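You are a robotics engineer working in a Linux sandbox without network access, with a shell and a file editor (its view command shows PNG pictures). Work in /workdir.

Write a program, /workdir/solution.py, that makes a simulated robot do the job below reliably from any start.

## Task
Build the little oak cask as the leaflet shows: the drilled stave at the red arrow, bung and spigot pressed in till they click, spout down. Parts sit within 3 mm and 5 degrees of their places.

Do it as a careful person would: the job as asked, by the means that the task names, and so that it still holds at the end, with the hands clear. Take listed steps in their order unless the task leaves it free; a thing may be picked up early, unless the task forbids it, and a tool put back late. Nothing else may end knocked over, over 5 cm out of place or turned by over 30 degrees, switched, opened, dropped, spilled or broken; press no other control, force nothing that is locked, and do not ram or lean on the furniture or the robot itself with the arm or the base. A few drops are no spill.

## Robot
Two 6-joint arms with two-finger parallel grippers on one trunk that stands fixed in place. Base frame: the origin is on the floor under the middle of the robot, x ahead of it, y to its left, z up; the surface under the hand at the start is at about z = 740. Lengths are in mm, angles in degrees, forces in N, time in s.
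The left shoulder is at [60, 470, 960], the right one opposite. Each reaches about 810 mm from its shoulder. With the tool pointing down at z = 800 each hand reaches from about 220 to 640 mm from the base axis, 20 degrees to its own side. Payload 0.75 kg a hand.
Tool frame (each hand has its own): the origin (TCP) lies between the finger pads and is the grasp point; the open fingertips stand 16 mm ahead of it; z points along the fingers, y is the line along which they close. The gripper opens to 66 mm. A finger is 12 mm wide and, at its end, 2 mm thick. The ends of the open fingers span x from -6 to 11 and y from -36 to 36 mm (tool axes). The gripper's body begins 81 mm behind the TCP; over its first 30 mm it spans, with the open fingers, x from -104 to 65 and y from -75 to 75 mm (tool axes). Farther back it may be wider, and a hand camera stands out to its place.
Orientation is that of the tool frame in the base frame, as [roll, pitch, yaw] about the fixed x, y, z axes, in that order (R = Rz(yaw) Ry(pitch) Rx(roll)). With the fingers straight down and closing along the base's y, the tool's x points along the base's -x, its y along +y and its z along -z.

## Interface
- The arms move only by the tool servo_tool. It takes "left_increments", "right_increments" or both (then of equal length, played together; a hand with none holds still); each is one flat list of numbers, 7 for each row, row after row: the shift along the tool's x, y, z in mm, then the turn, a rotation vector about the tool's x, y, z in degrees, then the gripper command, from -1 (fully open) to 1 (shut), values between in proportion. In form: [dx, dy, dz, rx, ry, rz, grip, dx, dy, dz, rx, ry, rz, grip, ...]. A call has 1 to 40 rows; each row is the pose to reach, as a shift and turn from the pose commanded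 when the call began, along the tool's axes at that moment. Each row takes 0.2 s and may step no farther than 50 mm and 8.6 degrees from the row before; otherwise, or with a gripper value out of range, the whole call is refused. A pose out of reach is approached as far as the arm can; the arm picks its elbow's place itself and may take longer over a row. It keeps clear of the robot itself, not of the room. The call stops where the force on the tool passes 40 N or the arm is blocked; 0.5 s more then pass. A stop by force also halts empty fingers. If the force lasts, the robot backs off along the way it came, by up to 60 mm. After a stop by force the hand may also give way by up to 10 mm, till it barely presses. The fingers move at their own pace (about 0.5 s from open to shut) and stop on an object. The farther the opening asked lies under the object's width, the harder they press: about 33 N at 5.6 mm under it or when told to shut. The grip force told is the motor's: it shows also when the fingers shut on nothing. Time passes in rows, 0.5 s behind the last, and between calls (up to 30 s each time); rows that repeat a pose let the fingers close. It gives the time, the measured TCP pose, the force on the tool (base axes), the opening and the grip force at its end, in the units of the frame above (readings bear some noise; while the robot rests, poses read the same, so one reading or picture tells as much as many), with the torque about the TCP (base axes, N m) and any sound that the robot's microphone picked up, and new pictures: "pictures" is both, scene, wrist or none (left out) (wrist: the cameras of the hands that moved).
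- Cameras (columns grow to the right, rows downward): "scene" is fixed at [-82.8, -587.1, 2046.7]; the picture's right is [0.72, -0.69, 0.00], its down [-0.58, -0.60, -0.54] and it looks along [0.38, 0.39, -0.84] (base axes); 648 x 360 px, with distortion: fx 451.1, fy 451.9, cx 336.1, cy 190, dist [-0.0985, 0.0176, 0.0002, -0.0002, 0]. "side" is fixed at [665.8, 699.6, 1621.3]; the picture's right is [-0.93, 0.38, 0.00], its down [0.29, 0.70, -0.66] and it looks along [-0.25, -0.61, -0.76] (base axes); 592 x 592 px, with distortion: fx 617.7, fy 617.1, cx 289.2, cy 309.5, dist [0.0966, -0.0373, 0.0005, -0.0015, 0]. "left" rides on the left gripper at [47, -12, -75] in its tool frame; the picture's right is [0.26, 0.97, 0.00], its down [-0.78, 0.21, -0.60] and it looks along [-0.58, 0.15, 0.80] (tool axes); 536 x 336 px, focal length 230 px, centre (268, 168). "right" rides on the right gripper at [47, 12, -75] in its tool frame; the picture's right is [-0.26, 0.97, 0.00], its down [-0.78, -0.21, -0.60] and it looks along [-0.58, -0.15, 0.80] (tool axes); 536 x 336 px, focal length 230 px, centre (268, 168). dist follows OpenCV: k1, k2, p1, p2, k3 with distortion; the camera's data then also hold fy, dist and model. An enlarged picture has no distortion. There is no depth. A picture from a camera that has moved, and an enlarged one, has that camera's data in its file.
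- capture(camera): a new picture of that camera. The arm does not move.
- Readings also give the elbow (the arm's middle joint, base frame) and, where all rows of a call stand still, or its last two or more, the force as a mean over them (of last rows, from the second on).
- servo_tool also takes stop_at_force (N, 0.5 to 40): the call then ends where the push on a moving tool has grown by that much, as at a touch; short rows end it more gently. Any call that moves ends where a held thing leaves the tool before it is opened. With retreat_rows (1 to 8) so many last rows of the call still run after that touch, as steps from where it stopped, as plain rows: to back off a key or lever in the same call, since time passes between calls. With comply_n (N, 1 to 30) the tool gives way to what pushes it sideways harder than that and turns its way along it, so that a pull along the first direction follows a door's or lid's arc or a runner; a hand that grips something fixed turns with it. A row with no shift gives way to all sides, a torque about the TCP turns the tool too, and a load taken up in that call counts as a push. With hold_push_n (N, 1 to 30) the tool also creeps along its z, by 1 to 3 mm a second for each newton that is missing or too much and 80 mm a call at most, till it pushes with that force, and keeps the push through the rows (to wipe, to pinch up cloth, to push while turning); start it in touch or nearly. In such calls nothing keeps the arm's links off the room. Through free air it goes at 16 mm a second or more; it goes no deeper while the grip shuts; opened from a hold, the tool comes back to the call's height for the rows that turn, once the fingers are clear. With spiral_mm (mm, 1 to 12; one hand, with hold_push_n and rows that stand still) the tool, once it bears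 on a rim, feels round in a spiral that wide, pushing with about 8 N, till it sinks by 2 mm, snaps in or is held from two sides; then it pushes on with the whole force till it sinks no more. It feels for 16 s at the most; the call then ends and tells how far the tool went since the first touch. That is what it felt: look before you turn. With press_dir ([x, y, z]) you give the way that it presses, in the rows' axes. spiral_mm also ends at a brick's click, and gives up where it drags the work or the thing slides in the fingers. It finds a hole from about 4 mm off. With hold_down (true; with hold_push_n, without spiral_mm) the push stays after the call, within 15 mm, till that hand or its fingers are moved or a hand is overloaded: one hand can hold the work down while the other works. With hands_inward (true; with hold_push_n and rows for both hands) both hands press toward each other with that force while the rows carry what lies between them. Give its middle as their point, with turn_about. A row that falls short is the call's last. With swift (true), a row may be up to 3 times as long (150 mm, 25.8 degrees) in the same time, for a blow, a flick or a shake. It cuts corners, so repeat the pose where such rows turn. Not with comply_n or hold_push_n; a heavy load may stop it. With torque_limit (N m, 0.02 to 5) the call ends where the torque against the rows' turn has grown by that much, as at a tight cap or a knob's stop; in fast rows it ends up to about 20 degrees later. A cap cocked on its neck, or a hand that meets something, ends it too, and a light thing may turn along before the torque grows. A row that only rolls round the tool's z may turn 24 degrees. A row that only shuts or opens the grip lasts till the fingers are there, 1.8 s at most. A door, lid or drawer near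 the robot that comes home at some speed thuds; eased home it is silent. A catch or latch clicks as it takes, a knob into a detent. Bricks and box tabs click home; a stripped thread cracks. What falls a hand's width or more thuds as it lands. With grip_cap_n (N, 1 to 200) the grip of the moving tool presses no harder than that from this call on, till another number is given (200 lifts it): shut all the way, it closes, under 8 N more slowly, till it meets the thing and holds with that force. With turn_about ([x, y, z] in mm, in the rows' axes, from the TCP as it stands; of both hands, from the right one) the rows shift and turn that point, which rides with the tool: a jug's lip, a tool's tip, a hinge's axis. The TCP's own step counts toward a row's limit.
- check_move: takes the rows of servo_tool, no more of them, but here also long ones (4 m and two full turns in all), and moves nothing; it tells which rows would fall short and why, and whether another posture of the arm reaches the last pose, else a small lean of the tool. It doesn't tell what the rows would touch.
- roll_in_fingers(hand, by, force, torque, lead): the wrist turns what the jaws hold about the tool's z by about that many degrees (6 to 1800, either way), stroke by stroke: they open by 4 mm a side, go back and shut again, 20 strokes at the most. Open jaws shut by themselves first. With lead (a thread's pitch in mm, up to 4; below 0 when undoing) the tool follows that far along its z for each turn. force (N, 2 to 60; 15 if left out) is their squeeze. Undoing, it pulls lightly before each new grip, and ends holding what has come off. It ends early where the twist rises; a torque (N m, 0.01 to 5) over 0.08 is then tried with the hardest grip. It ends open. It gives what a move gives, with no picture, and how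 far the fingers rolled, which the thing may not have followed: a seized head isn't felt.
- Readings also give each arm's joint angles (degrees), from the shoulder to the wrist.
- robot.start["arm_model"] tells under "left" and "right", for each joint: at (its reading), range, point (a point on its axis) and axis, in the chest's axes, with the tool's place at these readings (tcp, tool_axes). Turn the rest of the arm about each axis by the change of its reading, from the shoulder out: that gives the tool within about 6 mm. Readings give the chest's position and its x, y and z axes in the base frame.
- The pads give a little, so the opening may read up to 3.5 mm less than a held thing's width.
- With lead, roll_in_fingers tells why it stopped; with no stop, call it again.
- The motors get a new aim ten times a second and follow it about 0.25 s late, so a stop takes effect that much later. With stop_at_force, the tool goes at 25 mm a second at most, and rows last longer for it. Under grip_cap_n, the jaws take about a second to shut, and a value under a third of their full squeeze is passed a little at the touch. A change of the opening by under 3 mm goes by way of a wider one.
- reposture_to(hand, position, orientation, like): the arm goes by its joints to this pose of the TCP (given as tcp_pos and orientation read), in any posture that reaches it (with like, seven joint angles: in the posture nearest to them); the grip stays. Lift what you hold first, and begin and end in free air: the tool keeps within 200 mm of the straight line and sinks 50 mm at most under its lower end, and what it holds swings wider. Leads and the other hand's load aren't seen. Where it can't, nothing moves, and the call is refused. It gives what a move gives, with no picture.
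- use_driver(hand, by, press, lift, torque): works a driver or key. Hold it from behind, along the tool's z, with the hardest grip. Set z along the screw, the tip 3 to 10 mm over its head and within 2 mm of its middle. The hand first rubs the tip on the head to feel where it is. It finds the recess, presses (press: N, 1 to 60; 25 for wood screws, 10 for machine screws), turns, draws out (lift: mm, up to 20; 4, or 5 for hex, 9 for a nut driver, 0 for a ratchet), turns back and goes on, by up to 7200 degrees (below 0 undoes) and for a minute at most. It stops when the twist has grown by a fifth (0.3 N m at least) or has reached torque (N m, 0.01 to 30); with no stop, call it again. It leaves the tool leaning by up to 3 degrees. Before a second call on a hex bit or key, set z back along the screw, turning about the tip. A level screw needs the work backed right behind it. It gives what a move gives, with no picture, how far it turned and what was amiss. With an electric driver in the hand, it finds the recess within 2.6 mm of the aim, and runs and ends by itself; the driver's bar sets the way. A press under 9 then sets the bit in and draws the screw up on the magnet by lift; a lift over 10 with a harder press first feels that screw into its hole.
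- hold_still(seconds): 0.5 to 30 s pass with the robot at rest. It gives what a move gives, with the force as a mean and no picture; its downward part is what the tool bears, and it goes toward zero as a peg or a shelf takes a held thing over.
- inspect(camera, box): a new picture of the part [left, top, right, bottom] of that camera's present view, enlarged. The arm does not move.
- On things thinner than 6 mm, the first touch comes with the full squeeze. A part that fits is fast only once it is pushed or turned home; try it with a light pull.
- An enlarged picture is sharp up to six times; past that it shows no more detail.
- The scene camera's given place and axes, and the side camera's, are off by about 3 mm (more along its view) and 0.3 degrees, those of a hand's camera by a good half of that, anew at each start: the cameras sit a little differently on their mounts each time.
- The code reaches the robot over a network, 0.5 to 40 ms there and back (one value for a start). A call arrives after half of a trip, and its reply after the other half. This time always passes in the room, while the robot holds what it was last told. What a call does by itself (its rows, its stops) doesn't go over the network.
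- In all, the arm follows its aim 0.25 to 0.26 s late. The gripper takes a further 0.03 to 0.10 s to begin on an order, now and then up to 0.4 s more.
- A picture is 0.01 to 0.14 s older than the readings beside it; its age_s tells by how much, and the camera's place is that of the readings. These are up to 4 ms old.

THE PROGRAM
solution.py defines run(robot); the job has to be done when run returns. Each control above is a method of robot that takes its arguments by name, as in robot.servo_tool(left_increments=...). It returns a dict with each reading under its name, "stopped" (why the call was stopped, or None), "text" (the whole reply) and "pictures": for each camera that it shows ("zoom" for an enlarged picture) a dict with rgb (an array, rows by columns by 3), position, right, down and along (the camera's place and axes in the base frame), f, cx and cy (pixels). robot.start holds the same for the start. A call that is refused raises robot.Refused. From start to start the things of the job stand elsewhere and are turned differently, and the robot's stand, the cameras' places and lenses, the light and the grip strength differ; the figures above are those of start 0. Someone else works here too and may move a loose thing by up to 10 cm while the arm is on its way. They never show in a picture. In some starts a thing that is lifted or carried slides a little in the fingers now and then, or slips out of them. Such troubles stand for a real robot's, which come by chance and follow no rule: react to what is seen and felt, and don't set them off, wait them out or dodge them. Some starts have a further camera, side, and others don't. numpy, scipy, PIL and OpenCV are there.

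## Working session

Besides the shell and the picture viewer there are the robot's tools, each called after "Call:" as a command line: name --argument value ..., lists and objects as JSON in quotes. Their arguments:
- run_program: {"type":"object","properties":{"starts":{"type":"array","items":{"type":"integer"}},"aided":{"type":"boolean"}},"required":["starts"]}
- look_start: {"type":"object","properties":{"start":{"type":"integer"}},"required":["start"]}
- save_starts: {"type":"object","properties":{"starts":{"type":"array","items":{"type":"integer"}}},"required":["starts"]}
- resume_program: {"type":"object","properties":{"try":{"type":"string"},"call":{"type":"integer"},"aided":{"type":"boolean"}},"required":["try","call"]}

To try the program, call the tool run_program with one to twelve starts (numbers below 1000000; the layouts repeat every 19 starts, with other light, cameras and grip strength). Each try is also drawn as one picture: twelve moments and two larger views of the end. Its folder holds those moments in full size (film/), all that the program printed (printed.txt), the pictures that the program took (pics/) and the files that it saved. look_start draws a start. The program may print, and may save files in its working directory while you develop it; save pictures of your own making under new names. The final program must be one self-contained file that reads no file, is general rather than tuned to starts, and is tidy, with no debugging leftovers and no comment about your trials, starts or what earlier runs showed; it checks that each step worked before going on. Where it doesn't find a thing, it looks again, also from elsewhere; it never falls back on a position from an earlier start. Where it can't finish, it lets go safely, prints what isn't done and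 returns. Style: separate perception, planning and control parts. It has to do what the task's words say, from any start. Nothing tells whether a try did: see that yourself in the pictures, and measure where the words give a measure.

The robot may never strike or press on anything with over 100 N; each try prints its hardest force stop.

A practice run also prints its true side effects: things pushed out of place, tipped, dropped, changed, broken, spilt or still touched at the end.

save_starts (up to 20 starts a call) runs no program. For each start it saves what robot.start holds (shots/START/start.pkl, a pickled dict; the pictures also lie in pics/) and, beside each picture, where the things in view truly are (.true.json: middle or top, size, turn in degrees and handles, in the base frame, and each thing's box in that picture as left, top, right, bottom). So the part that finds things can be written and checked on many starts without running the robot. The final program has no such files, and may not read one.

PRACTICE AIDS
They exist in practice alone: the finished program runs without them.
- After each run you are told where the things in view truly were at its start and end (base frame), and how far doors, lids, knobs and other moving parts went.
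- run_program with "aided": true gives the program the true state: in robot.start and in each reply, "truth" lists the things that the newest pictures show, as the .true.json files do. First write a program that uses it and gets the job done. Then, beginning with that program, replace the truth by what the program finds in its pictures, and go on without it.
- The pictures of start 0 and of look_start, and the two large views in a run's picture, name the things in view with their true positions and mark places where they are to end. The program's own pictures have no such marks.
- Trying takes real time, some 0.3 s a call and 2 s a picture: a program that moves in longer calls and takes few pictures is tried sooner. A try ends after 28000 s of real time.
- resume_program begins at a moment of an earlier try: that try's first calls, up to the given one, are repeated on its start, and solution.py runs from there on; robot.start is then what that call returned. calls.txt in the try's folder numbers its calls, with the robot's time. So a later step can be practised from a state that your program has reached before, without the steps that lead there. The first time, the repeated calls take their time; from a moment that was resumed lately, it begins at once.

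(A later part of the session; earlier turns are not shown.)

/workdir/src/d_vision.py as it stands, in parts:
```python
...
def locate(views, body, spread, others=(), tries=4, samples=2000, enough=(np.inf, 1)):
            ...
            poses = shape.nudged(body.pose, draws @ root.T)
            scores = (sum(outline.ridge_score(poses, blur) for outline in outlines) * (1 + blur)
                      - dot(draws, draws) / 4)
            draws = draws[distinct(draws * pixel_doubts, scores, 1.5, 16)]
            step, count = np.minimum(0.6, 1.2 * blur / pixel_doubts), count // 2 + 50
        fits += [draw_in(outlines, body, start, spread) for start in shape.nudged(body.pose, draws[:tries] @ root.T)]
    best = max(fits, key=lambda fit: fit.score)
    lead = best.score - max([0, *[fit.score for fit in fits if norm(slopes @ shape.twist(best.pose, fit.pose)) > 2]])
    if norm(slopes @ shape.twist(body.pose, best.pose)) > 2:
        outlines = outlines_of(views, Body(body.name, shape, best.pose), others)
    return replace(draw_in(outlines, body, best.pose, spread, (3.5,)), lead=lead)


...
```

```bash
cd /workdir && sed -i 's/if norm(slopes @ shape.twist(body.pose, best.pose)) > 2:/if norm(slopes @ shape.twist(body.pose, best.pose)) > 8:/' src/d_vision.py; cut -c1-190 runs/019_start6/log.txt | awk '($1>=728 && $1<=760) || ($1>=850 && $1<=886)' | grep -v "pre \["; echo; cut -c1-190 runs/019_start4/log.txt | awk '($1>=625 && $1<=652)' | grep -v "pre \["; echo; cut -c1-190 runs/019_start3/log.txt | awk '($1>=130 && $1<=146)'
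```

```text
 728 1572.5   537  take stave@[194. 369. -41.] G(left,w36,o54,c0.2,f49,p[ 7.  0. 28.],y[-0. -1. -0.],z[-0.87  0.    0.5 ])
 728 1572.5   537   v357 left f660 | kit NO 5/0.95/1 | stave 74/0.62/74 d0.3,0.8
 730 1579.8   538   v358 left f230 | kit 14/0.81/14 d1.7,0.3 | stave 36/0.49/3 d0.3,0.8
 732 1582.3   539   v359 left f230 | kit 13/0.89/13 d1.6,0.2 | stave 33/0.47/33 d1.0,0.4
 735 1588.8   539   grip left 0.0 -> 34.7 F [-4.1, 0.3, 1.9]
 736 1590.7   539   find_in_hand stave@[189. 369. -24.]
 737 1590.7   540  PRINT Setback: the stave isn't where it was.
 737 1590.7   540  recover stave@[189. 371. -24.]
 737 1590.7   540   find_in_hand stave@[189. 371. -24.]
 737 1590.7   540    v360 left f230 | kit 11/0.88/5 d1.6,0.2 | stave NO 27/0.45/1
 738 1590.7   541   lay_down stave@[190. 371. -24.] .
 738 1590.7   541    v361 left f230 | kit 11/0.89/11 d0.4,0.1 | stave NO 27/0.45/1
 741 1600.8   541    grip left 48.7 -> 48.6 F [-3.0, -0.9, 0.4]
 742 1603.4   541   forget stave@[ 29. 492. -33.]
 742 1603.4   541   take_stock . . 5
 745 1614.1   542    v362 left f230 | kit 140/0.75/140 d1.1,0.1
 747 1618.8   543    v363 left f230 | kit 107/0.69/107 d1.2,0.1
 749 1623.2   543    v364 left f230 | kit 23/0.81/23 d3.9,0.4
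 751 1626.0   544    v365 left f230 | kit 152/0.67/152 d2.1,0.2
 753 1629.1   544    v366 left f230 | kit 108/0.68/108 d3.8,0.4
 755 1633.8   545    v367 scene f1259 | kit 269/0.66/269 d0.0,0.0
 756 1633.8   548    add stave@[ 30. 491. -41.]
 756 1633.8   548  v368 side f1782 | kit 270/0.85/270 d0.0,0.0
 756 1633.8   548  == CK stave S(-108) seated 8
 756 1633.8   554  check_on stave@[ 30. 491. -41.]
 758 1646.4   554   v369 left f230 | kit 19/0.60/19 d0.6,0.0 | stave 49/0.56/49 d2.0,1.7
 759 1646.4   558  take stave@[ 29. 491. -42.] G(left,w36,o54,c0.2,f46,p[ 8.  0. 29.],y[0. 1. 0.],z[-0.97  0.    0.26])
 759 1646.4   558   v370 left f565 | kit 10/0.75/10 d0.1,0.0 | stave 73/0.60/73 d1.1,0.7
 850 1852.8   618   grip left 50.3 -> 50.1 F [-0.3, -0.1, 1.4]
 852 1855.1   619   v413 left f230 | kit 7/0.63/7 d0.8,0.1 | stave 57/0.67/20 d2.1,2.4
 853 1855.1   619  v414 right f230 | kit 12/0.45/12 d1.7,0.4 | stave 26/0.67/26 d2.9,2.2
 853 1855.1   619  == CK stave S(144) seated 9
 853 1855.1   622  pass_on stave@[ -55. -210.  119.] G(left,w15,o66,c0.0,f16,p[ 0.  0. 30.],y[1. 0. 0.],z[0.   0.97 0.26]) .
 856 1868.9   623   v415 right f230 | kit NO 1/0.36/1 | stave 29/0.64/29 d2.9,0.2
 858 1878.2   625   v416 left f230 | kit 226/0.63/226 d2.4,0.2 | stave 26/0.57/26 d2.4,1.4
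 860 1881.6   626   v417 left f230 | kit 133/0.62/133 d2.1,0.2 | stave 40/0.62/40 d0.5,1.4
 862 1885.4   626   grip left 0.0 -> 13.2 F [-2.9, 3.0, 3.4]
 863 1886.8   626   grip right 24.2 -> 23.9 F [-4.0, -2.2, 1.1]
 865 1889.3   626   v418 right f230 | kit 16/0.79/11 d1.1,0.2 | stave 24/0.53/2 d4.5,4.7
 866 1889.3   627  v419 left f230 | kit 103/0.59/103 d1.9,0.3 | stave 23/0.73/23 d0.2,0.4
 866 1889.3   627  == CK stave S(144) seated 9
 866 1889.3   630  pass_on stave@[-139.  -14.  130.] G(right,w9,o66,c3.4,f334,p[ -2.   0. 142.],y[1. 0. 0.],z[ 0.   -0.71 -0.71]) .
 869 1901.5   631   v420 left f230 | kit 101/0.59/101 d1.0,0.1 | stave 24/0.76/24 d0.3,0.3
 871 1909.1   632  PRINT Setback: the stave isn't where it was.
 871 1909.1   632  recover stave@[-141.  -13.  133.]
 871 1909.1   632   find_in_hand stave@[-141.  -13.  133.]
 871 1909.1   632    v421 right f230 | kit 15/0.75/15 d1.0,0.2 | stave NO 17/0.45/17
 872 1909.1   633  v422 left f230 | kit 109/0.61/109 d0.3,0.1 | stave 27/0.81/27 d0.2,0.2
 872 1909.1   633  == CK stave S(144) seated 9
 872 1909.1   635  pass_on stave@[-141.  -13.  133.] G(right,w9,o66,c3.6,f334,p[ -2.   0. 142.],y[1. 0. 0.],z[ 0.   -0.71 -0.71]) .
 875 1920.8   636   v423 left f230 | kit 101/0.59/101 d0.4,0.1 | stave 25/0.78/25 d0.2,0.2
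 877 1928.4   636   v424 right f230 | kit 14/0.79/14 d0.8,0.2 | stave 23/0.51/23 d3.3,4.8
 879 1931.0   637   v425 right f230 | kit 6/0.98/6 d0.6,0.1 | stave 34/0.61/34 d4.4,1.2
 882 1937.1   637   grip right 0.0 -> 8.3 F [-5.9, -4.5, 1.5]
 883 1938.4   637   grip left 29.0 -> 29.1 F [-0.6, 2.2, -0.3]
 885 1941.0   638   v426 left f230 | kit 127/0.60/127 d1.6,0.2 | stave 33/0.61/4 d2.0,1.3
 886 1941.0   639  v427 right f230 | kit NO 0/0.00/0 | stave 27/0.64/27 d0.8,2.1
 886 1941.0   639  == CK stave S(144) seated 9
 886 1941.0   639  insertion stave@[-144.  -13.  136.] S(144) P(c1.9,s0,o22) G(right,w10,o66,c0.0,f-1,p[ -2.  -1. 142.],y[ 1.   -0.03 -0.02],z[-0.03 -0.72 -0.69])

 626 1575.9   601   v310 right f230 | kit 111/0.58/111 d0.8,0.1 | stave 54/0.70/54 d0.5,0.2
 629 1582.5   601   grip right 0.0 -> 7.9 F [-2.2, -4.8, 2.8]
 630 1583.8   601   grip left 49.9 -> 49.8 F [-2.9, 1.2, 0.5]
 632 1586.2   603   v311 left f230 | kit 129/0.52/129 d1.7,0.3 | stave 72/0.73/72 d0.2,1.4
 633 1586.2   604  v312 right f230 | kit 110/0.60/110 d1.1,0.2 | stave NO 2/0.60/2
 633 1586.2   604  == CK stave S(-108) seated 8
 633 1586.2   604  insertion stave@[-145.   42.  132.] S(-108) P(c0.8,s0,o21) G(right,w9,o66,c0.0,f-1,p[ -2.   2. 142.],y[ 1.    0.02 -0.01],z[-0.02  0.86 -0.51])
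 637 1606.1   609  v313 left f230 | kit 244/0.60/244 d0.6,0.1 | stave 11/0.72/11 d0.9,0.4
 638 1606.1   612  v314 left f920 | kit 27/0.52/27 d0.2,0.1 | stave 15/0.75/15 d2.1,1.2
 640 1614.4   613  v315 left f230 | kit 109/0.51/109 d1.6,0.3 | stave 20/0.70/20 d1.3,1.1
 641 1614.4   616  hover .
 641 1614.4   616   v316 left f966 | kit 43/0.59/43 d0.5,0.1 | stave 36/0.90/36 d1.6,0.6
 643 1620.8   617   v317 scene f2805 | kit 230/0.60/230 d0.0,0.0 | stave NO 4/0.53/4
 643 1620.8   617   miss UNSEEN [14.09  2.92  0.52] tip [ 2.78  0.88 14.09] rot [ 0.08 -0.51] sd 1.93
 644 1620.8   617   v318 scene f2805 | kit 225/0.60/225 d0.0,0.0 | stave NO -0/0.27/-3
 644 1620.8   617   miss UNSEEN [14.09  2.92  0.52] tip [ 2.78  0.88 14.09] rot [ 0.08 -0.51] sd 5.85
 644 1620.8   617  PRINT Setback: the stave isn't where it was.
 644 1620.8   617  recover stave@[-17. -54.  83.]
 644 1620.8   617   find_in_hand stave@[-17. -54.  83.]
 645 1620.8   619    v319 right f230 | kit 50/0.68/50 d1.0,0.1 | stave NO 1/0.40/0
 647 1630.1   620    v320 left f230 | kit 134/0.54/134 d1.4,0.2 | stave 26/0.57/26 d0.5,0.3
 648 1630.1   621  v321 left f684 | kit 40/0.52/40 d0.2,0.0 | stave 63/0.74/63 d0.5,0.9
 648 1630.1   621  == CK stave S(-108) seated 8
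 648 1630.1   622  insertion stave@[-17. -53.  82.] S(-108) P(c1.0,s0,o21) G(right,w9,o66,c0.0,f-1,p[ -2.   2. 142.],y[ 1.    0.02 -0.  ],z[-0.02  0.87 -0.5 ])
 652 1646.3   624  v322 left f230 | kit 79/0.56/79 d1.0,0.3 | stave 40/0.69/40 d2.0,1.0

 130  330.4   140  grip left 21.5 -> 21.1 F [-1.0, 1.3, 0.2]
 131  332.7   140  == CK tap stave S(180) seated 1
 131  332.7   140  examine S(180)
 132  332.7   141   v68 left f518 | kit 102/0.66/102 d1.8,0.2
 133  332.7   141   v69 right f492 | kit 68/0.74/68 d0.4,0.1
 134  332.7   142   v70 scene f2181 | kit 131/0.71/131 d0.1,0.0
 135  332.7   142   v71 side f4877 | kit 95/0.67/95 d0.3,0.0
 135  332.7   144   miss fit tap stave 4 views 307/0.63/811 [0.27 0.2  0.38] home
 135  332.7   144  == CK stave S(0) seated 2
 135  332.7   147  check_on stave@[-70. 244.  46.]
 137  344.4   148   v72 left f230 | kit 192/0.68/192 d0.9,0.1 | stave 23/0.46/23 d2.7,0.9
 138  344.4   153  dislodge stave@[-71. 245.  48.]
 138  344.4   153   check_on stave@[-71. 245.  48.]
 138  344.4   153    v73 left f483 | kit 177/0.74/177 d0.1,0.1 | stave 53/0.57/53 d0.4,0.1
 140  352.7   154    v74 left f230 | kit 259/0.66/259 d1.1,0.1 | stave 73/0.65/73 d1.4,1.0
 141  352.7   159  PRINT Setback: the stave can be neither gripped nor dragged.
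 141  352.7   159  v75 left f531 | kit 207/0.63/207 d0.3,0.1 | stave 111/0.72/111 d0.6,0.5
 141  352.7   159  == CK stave S(0) seated 2
 141  352.7   162  check_on stave@[-71. 244.  48.]
 143  364.3   164   v76 left f230 | kit 135/0.67/135 d0.9,0.1 | stave 91/0.67/91 d1.5,0.8
 144  364.3   168  take stave@[-70. 243.  47.] G(left,w9,o28,c0.0,f276,p[ -2.   0. 135.],y[1. 0. 0.],z[ 0. -0. -1.])
 144  364.3   169   v77 left f474 | kit 183/0.63/183 d0.5,0.0 | stave 93/0.64/93 d0.4,0.2
 146  376.6   170   v78 left f230 | kit 165/0.67/165 d4.1,0.4 | stave 23/0.61/23 d0.9,1.3
```

```bash
cd /workdir; wc -l src/*.py; ls dev; cat src/a_geom.py src/b_arm.py
```

```text
   290 src/a_geom.py
    75 src/b_arm.py
   134 src/c_kit.py
   222 src/d_vision.py
   210 src/e_world.py
   257 src/f_find.py
   173 src/g1_plan.py
   510 src/g2_grips.py
   239 src/h_control.py
   305 src/i_eyes.py
   250 src/j_skills.py
   231 src/k_job.py
  2896 total
arms.py
base.py
cfg.json
cheat.pkl
ck.py
draw.py
fake.py
gt.py
gt0.pkl
gt1.pkl
gt13.pkl
gt14.pkl
gt15.pkl
gt16.pkl
gt2.pkl
gt3.pkl
gt4.pkl
gt6.pkl
gt7.pkl
gt9.pkl
ins.py
kin.py
kin0.py
kitparams.py
last.sh
lg.sh
lib.py
meas.py
mk.sh
mock.py
mont.py
ortho.py
prof.py
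rec.py
shapefit.py
show.py
sub.py
import copy
import itertools
from collections import Counter
from dataclasses import dataclass, field, replace
from functools import cached_property

import cv2
import numpy as np
from scipy.linalg import block_diag
from scipy.sparse.csgraph import dijkstra
from scipy.spatial import ConvexHull, cKDTree
from scipy.spatial.transform import Rotation

# ======================================================================================
# Geometry. Lengths are in mm and angles in degrees; a pose is a 4 x 4 matrix.
# ======================================================================================

X, Y, Z = np.eye(3)


def norm(v):
    return np.linalg.norm(v, axis=-1)


def dot(a, b):
    return np.einsum("...i,...i->...", a, b)


def unit(v):
    v = np.asarray(v, float)
    return v / np.maximum(norm(v), 1e-12)[..., None]


def rot(vector):
    """The rotation matrix of a rotation vector, or one for each of several."""
    vector = np.array(vector, float)
    return Rotation.from_rotvec(vector.reshape(-1, 3), degrees=True).as_matrix().reshape(vector.shape + (3,))


def rotvec(matrix):
    rotations = Rotation.from_matrix(matrix[..., :3, :3].reshape(-1, 3, 3))
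    return rotations.as_rotvec(degrees=True).reshape(matrix.shape[:-2] + (3,))


def pose(position=(0, 0, 0), rotation=np.eye(3)):
    """One pose, or a stack of them."""
    stack = np.broadcast_shapes(np.shape(position)[:-1], np.shape(rotation)[:-2])
    result = np.zeros(stack + (4, 4))
    result[..., :3, :3], result[..., :3, 3], result[..., 3, 3] = rotation, position, 1
    return result


def turn(vector):
    return pose(rotation=rot(vector))


def frame(position, z, y):
    """The pose whose z axis lies along z and whose y axis lies as near as it can to y."""
    z = unit(z)
    x = unit(np.cross(y, z))
    return pose(position, np.stack(np.broadcast_arrays(x, np.cross(z, x), z), -1))


def inv(p):
    back = np.swapaxes(p[..., :3, :3], -1, -2)
    return pose(-(back @ p[..., :3, 3:])[..., 0], back)


def apply(p, points):
    """The points as carried by a pose, or by each of a stack of poses."""
    points = np.asarray(points, float)
    origin = p[..., :3, 3] if points.ndim == 1 else p[..., None, :3, 3]
    return points @ np.swapaxes(p[..., :3, :3], -1, -2) + origin


def nudged(p, twist):
    """The pose shifted by twist[:3] and turned about its origin by twist[3:], in base axes."""
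    return pose(p[..., :3, 3] + twist[..., :3], rot(twist[..., 3:]) @ p[..., :3, :3])


def twist_between(a, b):
    return np.concatenate([b[..., :3, 3] - a[..., :3, 3], rotvec(b @ inv(a))], -1)


def gap(a, b):
    """How far two poses lie apart: (mm, degrees)."""
    twist = twist_between(a, b)
    return norm(twist[..., :3]), norm(twist[..., 3:])


def angle(a, b):
    return np.degrees(np.arccos(np.clip(dot(unit(a), unit(b)), -1, 1)))


def heading(degrees):
    radians = np.radians(degrees)
    return np.stack([np.cos(radians), np.sin(radians), 0 * radians], -1)


def azimuth(v):
    return np.degrees(np.arctan2(v[1], v[0]))


def box(x0, x1, y0, y1, z0, z1):
    return np.array(list(itertools.product((x0, x1), (y0, y1), (z0, z1))), float)


def circle(radius, z, sides=24, start=0.0):
    return np.array([radius * heading(start + 360 * k / sides) + z * Z for k in range(sides)])


def lathe(profile, sides=24, start=0.0):
    """The corners of a round body, from (radius, z) pairs."""
    return np.vstack([circle(radius, z, sides, start) for radius, z in profile])


def ball(centre, radius):
    return centre + radius * np.vstack([np.eye(3), -np.eye(3)])


def rectangle(half_x, half_y, z):
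    return np.array([[half_x, half_y, z], [-half_x, half_y, z],
                     [-half_x, -half_y, z], [half_x, -half_y, z]], float)


class Solid:
    """A convex body: its corners, its faces as planes, and its edges with their faces."""

    def __init__(self, corners):
        self.corners = np.asarray(corners, float)
        hull = ConvexHull(self.corners)
        planes = hull.equations
        _, first = np.unique(np.round(planes * [200, 200, 200, 5]) + 0.0, axis=0, return_index=True)
        self.planes = planes[first]
        self.centre = (self.corners.min(0) + self.corners.max(0)) / 2
        self.radius = norm(self.corners - self.centre).max()
        self.edges = []
        for i, (simplex, neighbours) in enumerate(zip(hull.simplices, hull.neighbors)):
            for k, j in enumerate(neighbours):
                if i < j and planes[i, :3] @ planes[j, :3] < 0.9995:
                    self.edges.append((*np.delete(simplex, k), planes[i, :3], planes[j, :3]))

    @cached_property
    def skin(self):
        """Points spread over the surface, the corners among them."""
        spacing, points = np.clip(self.radius / 8, 2.5, 18), [self.corners]
        for a, b, c in self.corners[ConvexHull(self.corners).simplices]:
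            steps = int(2 * max(norm(a - b), norm(b - c), norm(c - a)) / spacing) + 1
            i, j = np.tril_indices(steps + 1)
            points.append(a + np.outer(i, b - a) / steps + np.outer(j, c - b) / steps)
        points = np.vstack(points)
        return points[np.unique(np.round(points / spacing), axis=0, return_index=True)[1]]

    def distance(self, points):
        """A lower bound of the points' distances, negative inside."""
        flat = points.reshape(-1, 3)
        return (self.planes[:, :3] @ flat.T + self.planes[:, 3:]).max(0).reshape(points.shape[:-1])

    def hides(self, eyes, points, slack):
        """Which points lie behind this body as seen from their eyes; slack grows the body."""
        hidden = passes_near(eyes, points, self.centre, self.radius + abs(slack))
        if hidden.any():
            outside = self.planes[:, :3] @ eyes[hidden].T + self.planes[:, 3:] - slack
            rate = self.planes[:, :3] @ (points - eyes)[hidden].T
            crossing = -outside / np.where(np.abs(rate) < 1e-9, 1e-9, rate)
            enter = np.where(rate <= -1e-9, crossing, 0).max(0)
            leave = np.where(rate > -1e-9, crossing, 1).min(0)
            hidden[hidden] = np.maximum(enter, 0) < np.minimum(leave, 1)
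        return hidden


def passes_near(starts, ends, centre, radius):
    rays, to_centre = ends - starts, centre - starts
    along = np.clip(dot(rays, to_centre) / dot(rays, rays), 0, 1)
    miss = rays * along[..., None] - to_centre
    return dot(miss, miss) < radius ** 2


class Shape:
    """A thing's form: convex solids, and points along the edges that a camera can show.

    marks are (corners of a closed line, normal) pairs: rims of holes and painted outlines.
    blocks are solids that hide and obstruct things but whose edges are not sought in pictures.
    patches are (points, normal, shade): where the surface is light (above 0) or dark (below 0).
    bulk, if given, are simpler solids that stand for the shape where it must not bump.
    """

    def __init__(self, solids=(), marks=(), blocks=(), spacing=3.0, bulk=(), patches=()):
        self.solids = [Solid(corners) for corners in (*solids, *blocks)]
        corners = np.vstack([solid.corners for solid in self.solids])
        self.bulk = [Solid(corners) for corners in bulk] or self.solids
        self.corners, self.spacing = corners, spacing
        self.patches = np.array([np.r_[point, n, shade] for points, normal, shade in patches
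                                 for point, n in zip(*np.broadcast_arrays(points, normal))]).reshape(-1, 7)
        self.centre = (corners.min(0) + corners.max(0)) / 2
        self.radius = norm(corners - self.centre).max()
        lines = [(solid.corners[a], solid.corners[b], n1, n2)
                 for solid in self.solids[:len(solids)] for a, b, n1, n2 in solid.edges]
        rows = self._sample(lines, spacing)
        points, n1, n2 = rows[:, :3], rows[:, 6:9], rows[:, 9:]
        rows = rows[self._ends_face(points, n1, n2) | self._ends_face(points, n2, n1)]
        lines = [(a, b, n, n) for loop, normal in marks
                 for a, b, n in zip(loop, np.roll(loop, -1, 0), np.broadcast_to(normal, loop.shape))]
        rows = np.vstack([rows, self._sample(lines, spacing)])
        self.points, self.tangents, self.normal1, self.normal2 = np.split(rows, 4, 1)
        bend = dot(self.normal1, self.normal2)
        self.rounded = (bend > 0.85) & (bend < 0.99999)

    @staticmethod
    def _sample(lines, spacing):
        rows = []
        for a, b, n1, n2 in lines:
            length = norm(b - a)
            if length > 1.2:
                count = max(1, round(length / spacing))
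                rows += [np.r_[a + (b - a) * (k + 0.5) / count, (b - a) / length, n1, n2]
                         for k in range(count)]
        return np.array(rows).reshape(-1, 12)

    def _ends_face(self, points, normal, other):
        """Whether an exposed face ends at these points, rather than running on flush."""
        outward = 0.3 * unit(other - normal * dot(normal, other)[:, None])
        exposed = self.distance(points - outward + 0.02 * normal) > 0
        meets_wall = self.distance(points + outward + 0.02 * normal) < 0
        drops_off = self.distance(points + outward - 0.02 * normal) > 0
        return exposed & (meets_wall | drops_off)

    def joined(self, bodies):
        """The same shape, with half of these bodies' edge points as well."""
        whole = copy.copy(self)
        for body in bodies:
            shape, back = body.shape, body.pose[:3, :3].T
            whole.points = np.vstack([whole.points, apply(body.pose, shape.points[::2])])
            whole.rounded = np.r_[whole.rounded, shape.rounded[::2]]
            for name in ("tangents", "normal1", "normal2"):
                setattr(whole, name, np.vstack([getattr(whole, name), getattr(shape, name)[::2] @ back]))
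        return whole

    def facing(self, eye):
        """The edge points that face the eye; of rounded surfaces, those on the outline."""
        to_eye = eye - self.points
        front1, front2 = dot(self.normal1, to_eye) > 0, dot(self.normal2, to_eye) > 0
        return np.flatnonzero(np.where(self.rounded, front1 != front2, front1 | front2))

    def distance(self, points):
        return np.min([solid.distance(points) for solid in self.solids], 0)

    def nudged(self, at, twist):
        """The pose after a twist about the shape's middle."""
        return nudged(at @ pose(self.centre), twist) @ pose(-self.centre)

    def twist(self, a, b):
        return twist_between(a @ pose(self.centre), b @ pose(self.centre))


class Body:
    """A shape at a pose; as an obstacle it counts as larger by its margin."""

    def __init__(self, name, shape, at, margin=0.0):
        self.name, self.shape, self.pose, self.margin = name, shape, at, margin

    @property
    def centre(self):
        return apply(self.pose, self.shape.centre)

    def moved(self, by):
        return Body(self.name, self.shape, by @ self.pose)

    def grown(self, margin):
        return Body(self.name, self.shape, self.pose, margin)

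    def hides(self, eyes, points, slack=0.0):
        hidden = passes_near(eyes, points, self.centre, self.shape.radius + abs(slack))
        if hidden.any():
            back = inv(self.pose)
            eyes = apply(back, np.broadcast_to(eyes, points.shape)[hidden])
            points = apply(back, points[hidden])
            hidden[hidden] = np.any([solid.hides(eyes, points, slack)
                                     for solid in self.shape.solids], 0)
        return hidden

    def distance(self, points):
        return self.shape.distance(apply(inv(self.pose), points))


def hidden_by(bodies, eyes, points, slack=-0.15):
    hidden = np.zeros(points.shape[:-1], bool)
    for body in bodies:
        hidden |= body.hides(eyes, points, slack)
    return hidden


# ======================================================================================
# Kinematics. Six joints: waist, shoulder, elbow, forearm roll, wrist pitch, tool roll.
# ======================================================================================

HANDS = ("left", "right")
OTHER = {"left": "right", "right": "left"}
SHOULDER = {"left": np.array([60.0, 470, 960]), "right": np.array([60.0, -470, 960])}
UPPER_ARM, FOREARM, HAND_LENGTH = np.array([59.55, 0, 300]), 300.0, 199.8
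JOINT_LOW = np.array([-170, -98, 28, -168, 9, -168])
JOINT_HIGH = np.array([170, 66, 172, 168, 105, 168])
CAMERA_MOUNT = {"left": pose([47, -12, -75], rot([-31.15, -23.98, 72.46])),
                "right": pose([47, 12, -75], rot([-25.68, -33.38, 100.81]))}

# The ways in which an arm differs from its readings, and how large each usually is.
OFFSET, PLAY, SHIFT, LEAN, LENGTH, SAG = (slice(0, 6), slice(6, 12), slice(12, 15),
                                          slice(15, 17), slice(17, 20), slice(20, 23))
ARM_ERROR_SIZE = np.array([1.2, 1.2, 1.2, 3, 3, 3] + [0.2, 0.1, 0.1, 0.25, 0.2, 0.3] + [4] * 3
                          + [0.3] * 2 + [1.5] * 3 + [0.6] * 3)


def spin(axis, degrees):
    """Rotation matrices about a coordinate axis, one for each angle."""
    radians = np.radians(degrees)
    i, j = (axis + 1) % 3, (axis + 2) % 3
    matrices = np.zeros(np.shape(radians) + (3, 3))
    matrices[..., axis, axis] = 1
    matrices[..., i, i] = matrices[..., j, j] = np.cos(radians)
    matrices[..., j, i] = np.sin(radians)
    matrices[..., i, j] = -np.sin(radians)
    return matrices


def forward(hand, joints, errors=np.zeros(len(ARM_ERROR_SIZE))):
    """The tool's pose and the elbow's place, for any number of postures or sets of errors."""
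    q = joints + errors[..., OFFSET] + errors[..., PLAY]
    upper = np.sin(np.radians(q[..., 1] + 11))
    fore = np.sin(np.radians(q[..., 1] + q[..., 2]))
    tool = (fore * np.cos(np.radians(q[..., 4])) + np.cos(np.radians(q[..., 1] + q[..., 2]))
            * np.sin(np.radians(q[..., 4])) * np.cos(np.radians(q[..., 3])))
    sag = errors[..., SAG] * np.stack([0.6 * upper + 0.4 * fore, fore, tool], -1)
    lean, stretch = errors[..., LEAN], 1 + errors[..., LENGTH] / 300
    axes = (spin(0, lean[..., 0]) @ spin(1, lean[..., 1]) @ spin(2, q[..., 0])
            @ spin(1, q[..., 1] + sag[..., 0]))
    elbow = SHOULDER[hand] + errors[..., SHIFT] + axes @ UPPER_ARM * stretch[..., :1]
    axes = axes @ spin(1, q[..., 2] + sag[..., 1] - 90)
    wrist = elbow + axes[..., 0] * FOREARM * stretch[..., 1:2]
    axes = axes @ spin(0, q[..., 3]) @ spin(1, q[..., 4] + sag[..., 2] * np.cos(np.radians(q[..., 3])))
    axes = axes @ spin(0, q[..., 5]) @ spin(1, 90)
    return pose(wrist + axes[..., 2] * HAND_LENGTH * stretch[..., 2:], axes), elbow


def backward(hand, tool):
    """The postures whose readings are these poses; the arm is straight where it falls short."""
    reach = tool[..., :3, 3] - HAND_LENGTH * tool[..., :3, 2] - SHOULDER[hand]
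    span, upper = norm(reach), norm(UPPER_ARM)
    crook = np.degrees(np.arctan2(UPPER_ARM[0], UPPER_ARM[2]))

    def corner(a, b, opposite):
        return np.degrees(np.arccos(np.clip((a * a + b * b - opposite ** 2) / (2 * a * b), -1, 1)))

    waist = np.degrees(np.arctan2(reach[..., 1], reach[..., 0]))
    shoulder = np.degrees(np.arccos(reach[..., 2] / span)) - corner(upper, span, FOREARM) - crook
    elbow = 180 - corner(upper, FOREARM, span) + crook
    rest = spin(1, 90 - shoulder - elbow) @ spin(2, -waist) @ tool[..., :3, :3] @ spin(1, -90)
    wrist = np.degrees([np.arctan2(rest[..., 1, 0], -rest[..., 2, 0]),
                        np.arccos(np.clip(rest[..., 0, 0], -1, 1)),
                        np.arctan2(rest[..., 0, 1], rest[..., 0, 2])])
    return np.stack([waist, shoulder, elbow, *wrist], -1)


def room_to_move(joints):
    """How many degrees the tightest joint has left; negative for a posture that can't be."""
    return np.minimum(joints - JOINT_LOW, JOINT_HIGH - joints).min(-1)
```

```bash
cd /workdir; cat src/c_kit.py
```

```text
# ======================================================================================
# The shapes of the kit and of the robot.
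# ======================================================================================

# The kit's own frame has its origin in the middle of the base, just under the slots' chamfers.
BASE_TOP, MAT_LEVEL, TABLE_LEVEL, TABLE_EDGE = 0.7, -39.3, -49.3, -239.7
SLOT_RADIUS, TAP_SLOT = 52.6, 180
STAVE_HEIGHT, TENON_LENGTH, STAVE_INSIDE = 150, 14, -7.1
STAVE_STEPS = ((62.8, 0, 17), (60.2, 17, 73), (57.6, 73, 123.3), (55, 123.3, 150))
TAP_HOLE = np.array([7.6, 0, 54.6])
RACK_SLOTS = np.array([[x, 244.5 + 54 * k, -21.8] for x in (-69.9, 35.2) for k in range(-2, 3)])
STICK_HOLDER, SPIGOT_REST = np.array([-160, 243, -36.0]), np.array([-134.8, 0, -9.8])


def kit_shapes():
    """The kit as the cameras see it; the base, racks and holders alone; the mat and the table alone."""
    slot = rectangle(3.75, 9.25, 0) + SLOT_RADIUS * X
    marks = [(apply(turn(36 * k * Z), slot), Z) for k in range(10)]
    marks += [(circle(9.4, 0, 16), Z), (np.array([[-62, 0, 0], [-72, 9.5, 0], [-72, -9.5, 0]]), Z),
              (rectangle(154.2, 409.7, MAT_LEVEL) - 45.5 * X, Z), (circle(8.8, -17.8, 16) + [-160, 187.1, 0], Z)]
    solids = [lathe([(71.9, 0), (71.9, -19.8)], 20, 9), box(-79.6, 79.6, -79.6, 79.6, MAT_LEVEL, -19.8),
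              box(-180, -140, 165.2, 265, MAT_LEVEL, -17.8), box(-159.3, -135.5, -11.8, 11.8, MAT_LEVEL, -17.8)]
    solids += [box(x - 17.9, x + 17.9, 109.4, 378.9, MAT_LEVEL, -21.8) for x in set(RACK_SLOTS[:, 0])]
    marks += [(rectangle(4, 9.7, 0) + slot, Z) for slot in RACK_SLOTS]
    marks += [(np.array([[TABLE_EDGE, y, TABLE_LEVEL] for y in (-440, 440)]), np.array([Z, -Z]))]
    blocks = [box(-199.7, 108.7, -409.7, 409.7, TABLE_LEVEL, MAT_LEVEL),
              box(TABLE_EDGE, 600, -900, 900, TABLE_LEVEL - 40, TABLE_LEVEL)]
    return Shape(solids, marks, blocks, 4), Shape(blocks=solids), Shape(blocks=blocks)


def leaflet_shape():
    """An A3 sheet that leans back on its stand; the origin is the middle of its lower edge."""
    sheet = apply(turn(30 * Y), box(0, 2, -210, 210, 0, 297))
    stand = np.vstack([apply(turn(30 * Y), box(4, 5, -190, 190, 10, 200)), box(10, 190, -200, 200, 0, 1)])
    return Shape([sheet], blocks=[stand], spacing=10)


def tap_hole_marks():
    return [(apply(pose([x, 0, TAP_HOLE[2]], rot(90 * Y)), circle(radius, 0, 14)), np.sign(x) * X)
            for x, radius in ((STAVE_INSIDE, 5.5), (TAP_HOLE[0], 5.1), (TAP_HOLE[0], 9.5))]


def stave_shape(marks=()):
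    """x points out of the cask and z up; the origin is in the shoulder, over the tenon."""
    solids = [box(-3.5, 3.5, -9, 9, -TENON_LENGTH, 0)]
    for radius, low, high in STAVE_STEPS:
        section = np.vstack([radius * heading(np.linspace(-17.4, 17.4, 7)) - SLOT_RADIUS * X,
                             [[STAVE_INSIDE, -14.2, 0], [STAVE_INSIDE, 14.2, 0]]])
        solids.append(np.vstack([section + low * Z, section + high * Z]))
    middle = np.array([[0, y, z] for y in (-7, 7) for z in (10, 35, 80, 110, 140)])
    return Shape(solids, marks, bulk=[np.vstack(solids[1:]), solids[0]],
                 patches=[(middle + STAVE_INSIDE * X, -X, -0.5), (middle + 5 * X, X, 0.3)])


def stick_shape():
    """The origin is in the foot; the top end has no grooves."""
    return Shape([lathe([(8.6, 0), (8.6, 120)], 20)], spacing=2.5,
                 patches=[(circle(8.6, z, 6), circle(1, 0, 6), -0.4) for z in range(25, 120, 20)])


def hoop_shape(radius, height, wall=2.1):
    """The origin is in the middle of the lower rim."""
    pieces = [np.array([r * heading(15.0 * (k + j)) + z * Z for r in (radius - wall + 0.5, radius - 0.1)
                        for j in (0, 1) for z in (0, height)]) for k in range(24)]
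    outward = circle(1, 0, 60, 3)
    rims = [(circle(radius, height, 60), Z), (circle(radius - wall, height, 60), Z),
            (circle(radius, 0, 60), outward), (circle(radius - wall, 0, 60), -outward)]
    return Shape(marks=rims, blocks=pieces, spacing=7, bulk=[np.vstack(pieces[k:k + 2]) for k in range(0, 24, 2)])


def lid_shape():
    """The origin is in the underside of the rim."""
    return Shape([lathe([(43, -8), (43, 0)], 32), lathe([(55.2, 0), (55.2, 7.3)], 40),
                  lathe([(20, 7.3), (20, 23)])], [(circle(8.9, 23, 16), Z)], patches=[(circle(42, 7.3, 12), Z, 0.4)])


def bung_shape():
    """The origin is in the underside of the head."""
    return Shape([lathe([(6.9, -15), (8.5, -12.2), (8.5, 0)], 20),
                  lathe([(13.9, 0), (13.9, 11.7), (12.2, 14.1)])], spacing=2,
                 patches=[(circle(6, 14.1, 4), Z, -0.3), (circle(13.9, 6, 8), circle(1, 0, 8), -0.3),
                          (circle(8.5, -9, 8), circle(1, 0, 8), 0.3)])


def spigot_shape():
    """The plug points along x from the origin; the spout points down."""
    plug = apply(turn(90 * Y), lathe([(4.8, 0), (4.8, 9.6), (3.8, 13)], 16))
    return Shape([box(-39.1, 0, -7.5, 7.5, -7.4, 7.7), plug, box(-32.2, -7, -2.7, 2.7, 13.8, 21.7),
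                  lathe([(4.8, -7.4), (3.9, -23.8)], 16) - 31 * X], spacing=2)


def finger_solid(side, *sections):
    """A piece of a finger in the tool's frame, from cross-sections (z, least x, most x, least y, most y)."""
    return np.array([(x, side * y, z) for z, x0, x1, y0, y1 in sections for x in (x0, x1) for y in (y0, y1)])


def finger_shape(side):
    tip, knuckle = (15.5, -1, 8.8, 0, 1.8), (-42, -22.5, 26, 3.5, 26)
    return Shape(blocks=[finger_solid(side, tip, (0, -6.8, 13.4, 0, 8.3), knuckle),
                         finger_solid(side, knuckle, (-56, -28, 30, 4.5, 30), (-81, -18, 22, 4, 40))])


def open_fingers_shape():
    """The edges by which a hand's camera finds its own place on the hand."""
    def both(*sections):
        return [finger_solid(side, *sections) + side * FULL_OPENING / 2 * Y for side in (1, -1)]

    knuckle, window = (-40, -11, 22.3, 0, 17), np.array([[4.5, 0, -5.1], [14.1, 0, -40], [-2.2, 0, -40]])
    return Shape(both((15.5, -1, 8.8, 0, 1.8), knuckle),
                 [(window + side * FULL_OPENING / 2 * Y, -side * Y) for side in (1, -1)],
                 both(knuckle, (-52, -14, 31, 0, 23), (-81, -14, 31, 0, 36)), 1.5)


FULL_OPENING = 66.0
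PAD, FINGERTIPS = np.array([2.5, 0, 6]), box(-1, 8.8, -1.8, 1.8, 15.5, 15.5)
KIT, FIXTURES, FLOOR = kit_shapes()
LEAFLET, OPEN_FINGERS = leaflet_shape(), open_fingers_shape()
STAVE, TAP_STAVE, STICK = stave_shape(), stave_shape(tap_hole_marks()), stick_shape()
TAP_HOLE_ONLY = Shape(marks=tap_hole_marks(), blocks=[box(-6, 6, -9, 9, 45, 64)])
HOOPS = {"iron hoop": hoop_shape(62.8, 20), "steel hoop": hoop_shape(60.3, 16), "brass hoop": hoop_shape(57.8, 16)}
LID, BUNG, SPIGOT = lid_shape(), bung_shape(), spigot_shape()
# What is left of a part without the end that goes into a hole.
CORES = {STAVE: Shape(blocks=[STAVE.bulk[0].corners]), STICK: Shape(blocks=[lathe([(8.6, 21), (8.6, 120)])]),
         BUNG: Shape(blocks=[BUNG.solids[1].corners])}
FINGERS = {side: finger_shape(side) for side in (1, -1)}
RAIL = np.vstack([box(-19, 22, -76, 76, -110, -77), box(-36, 30, -15, 15, -110, -77)])
BRACKET = np.array([[x, y, z] for y in (-24, 24) for x, z in ((-30, -110), (-104, -91), (-117, -120), (-108, -145), (-30, -145))])
PALM = Shape(blocks=[RAIL, box(-30, 32, -40, 40, -150, -110), BRACKET,
                     box(30, 63, -24, 24, -95, -65), box(-30, 30, -32, 32, -225, -150)])
LIMB = Shape(blocks=[box(-32, 32, -32, 32, -20, 320)])
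STAND = Body("stand", Shape(blocks=[box(-300, 170, -600, 600, 770, 835), box(0, 120, 410, 530, 835, 1000),
                                    box(0, 120, -530, -410, 835, 1000)]), np.eye(4))
```

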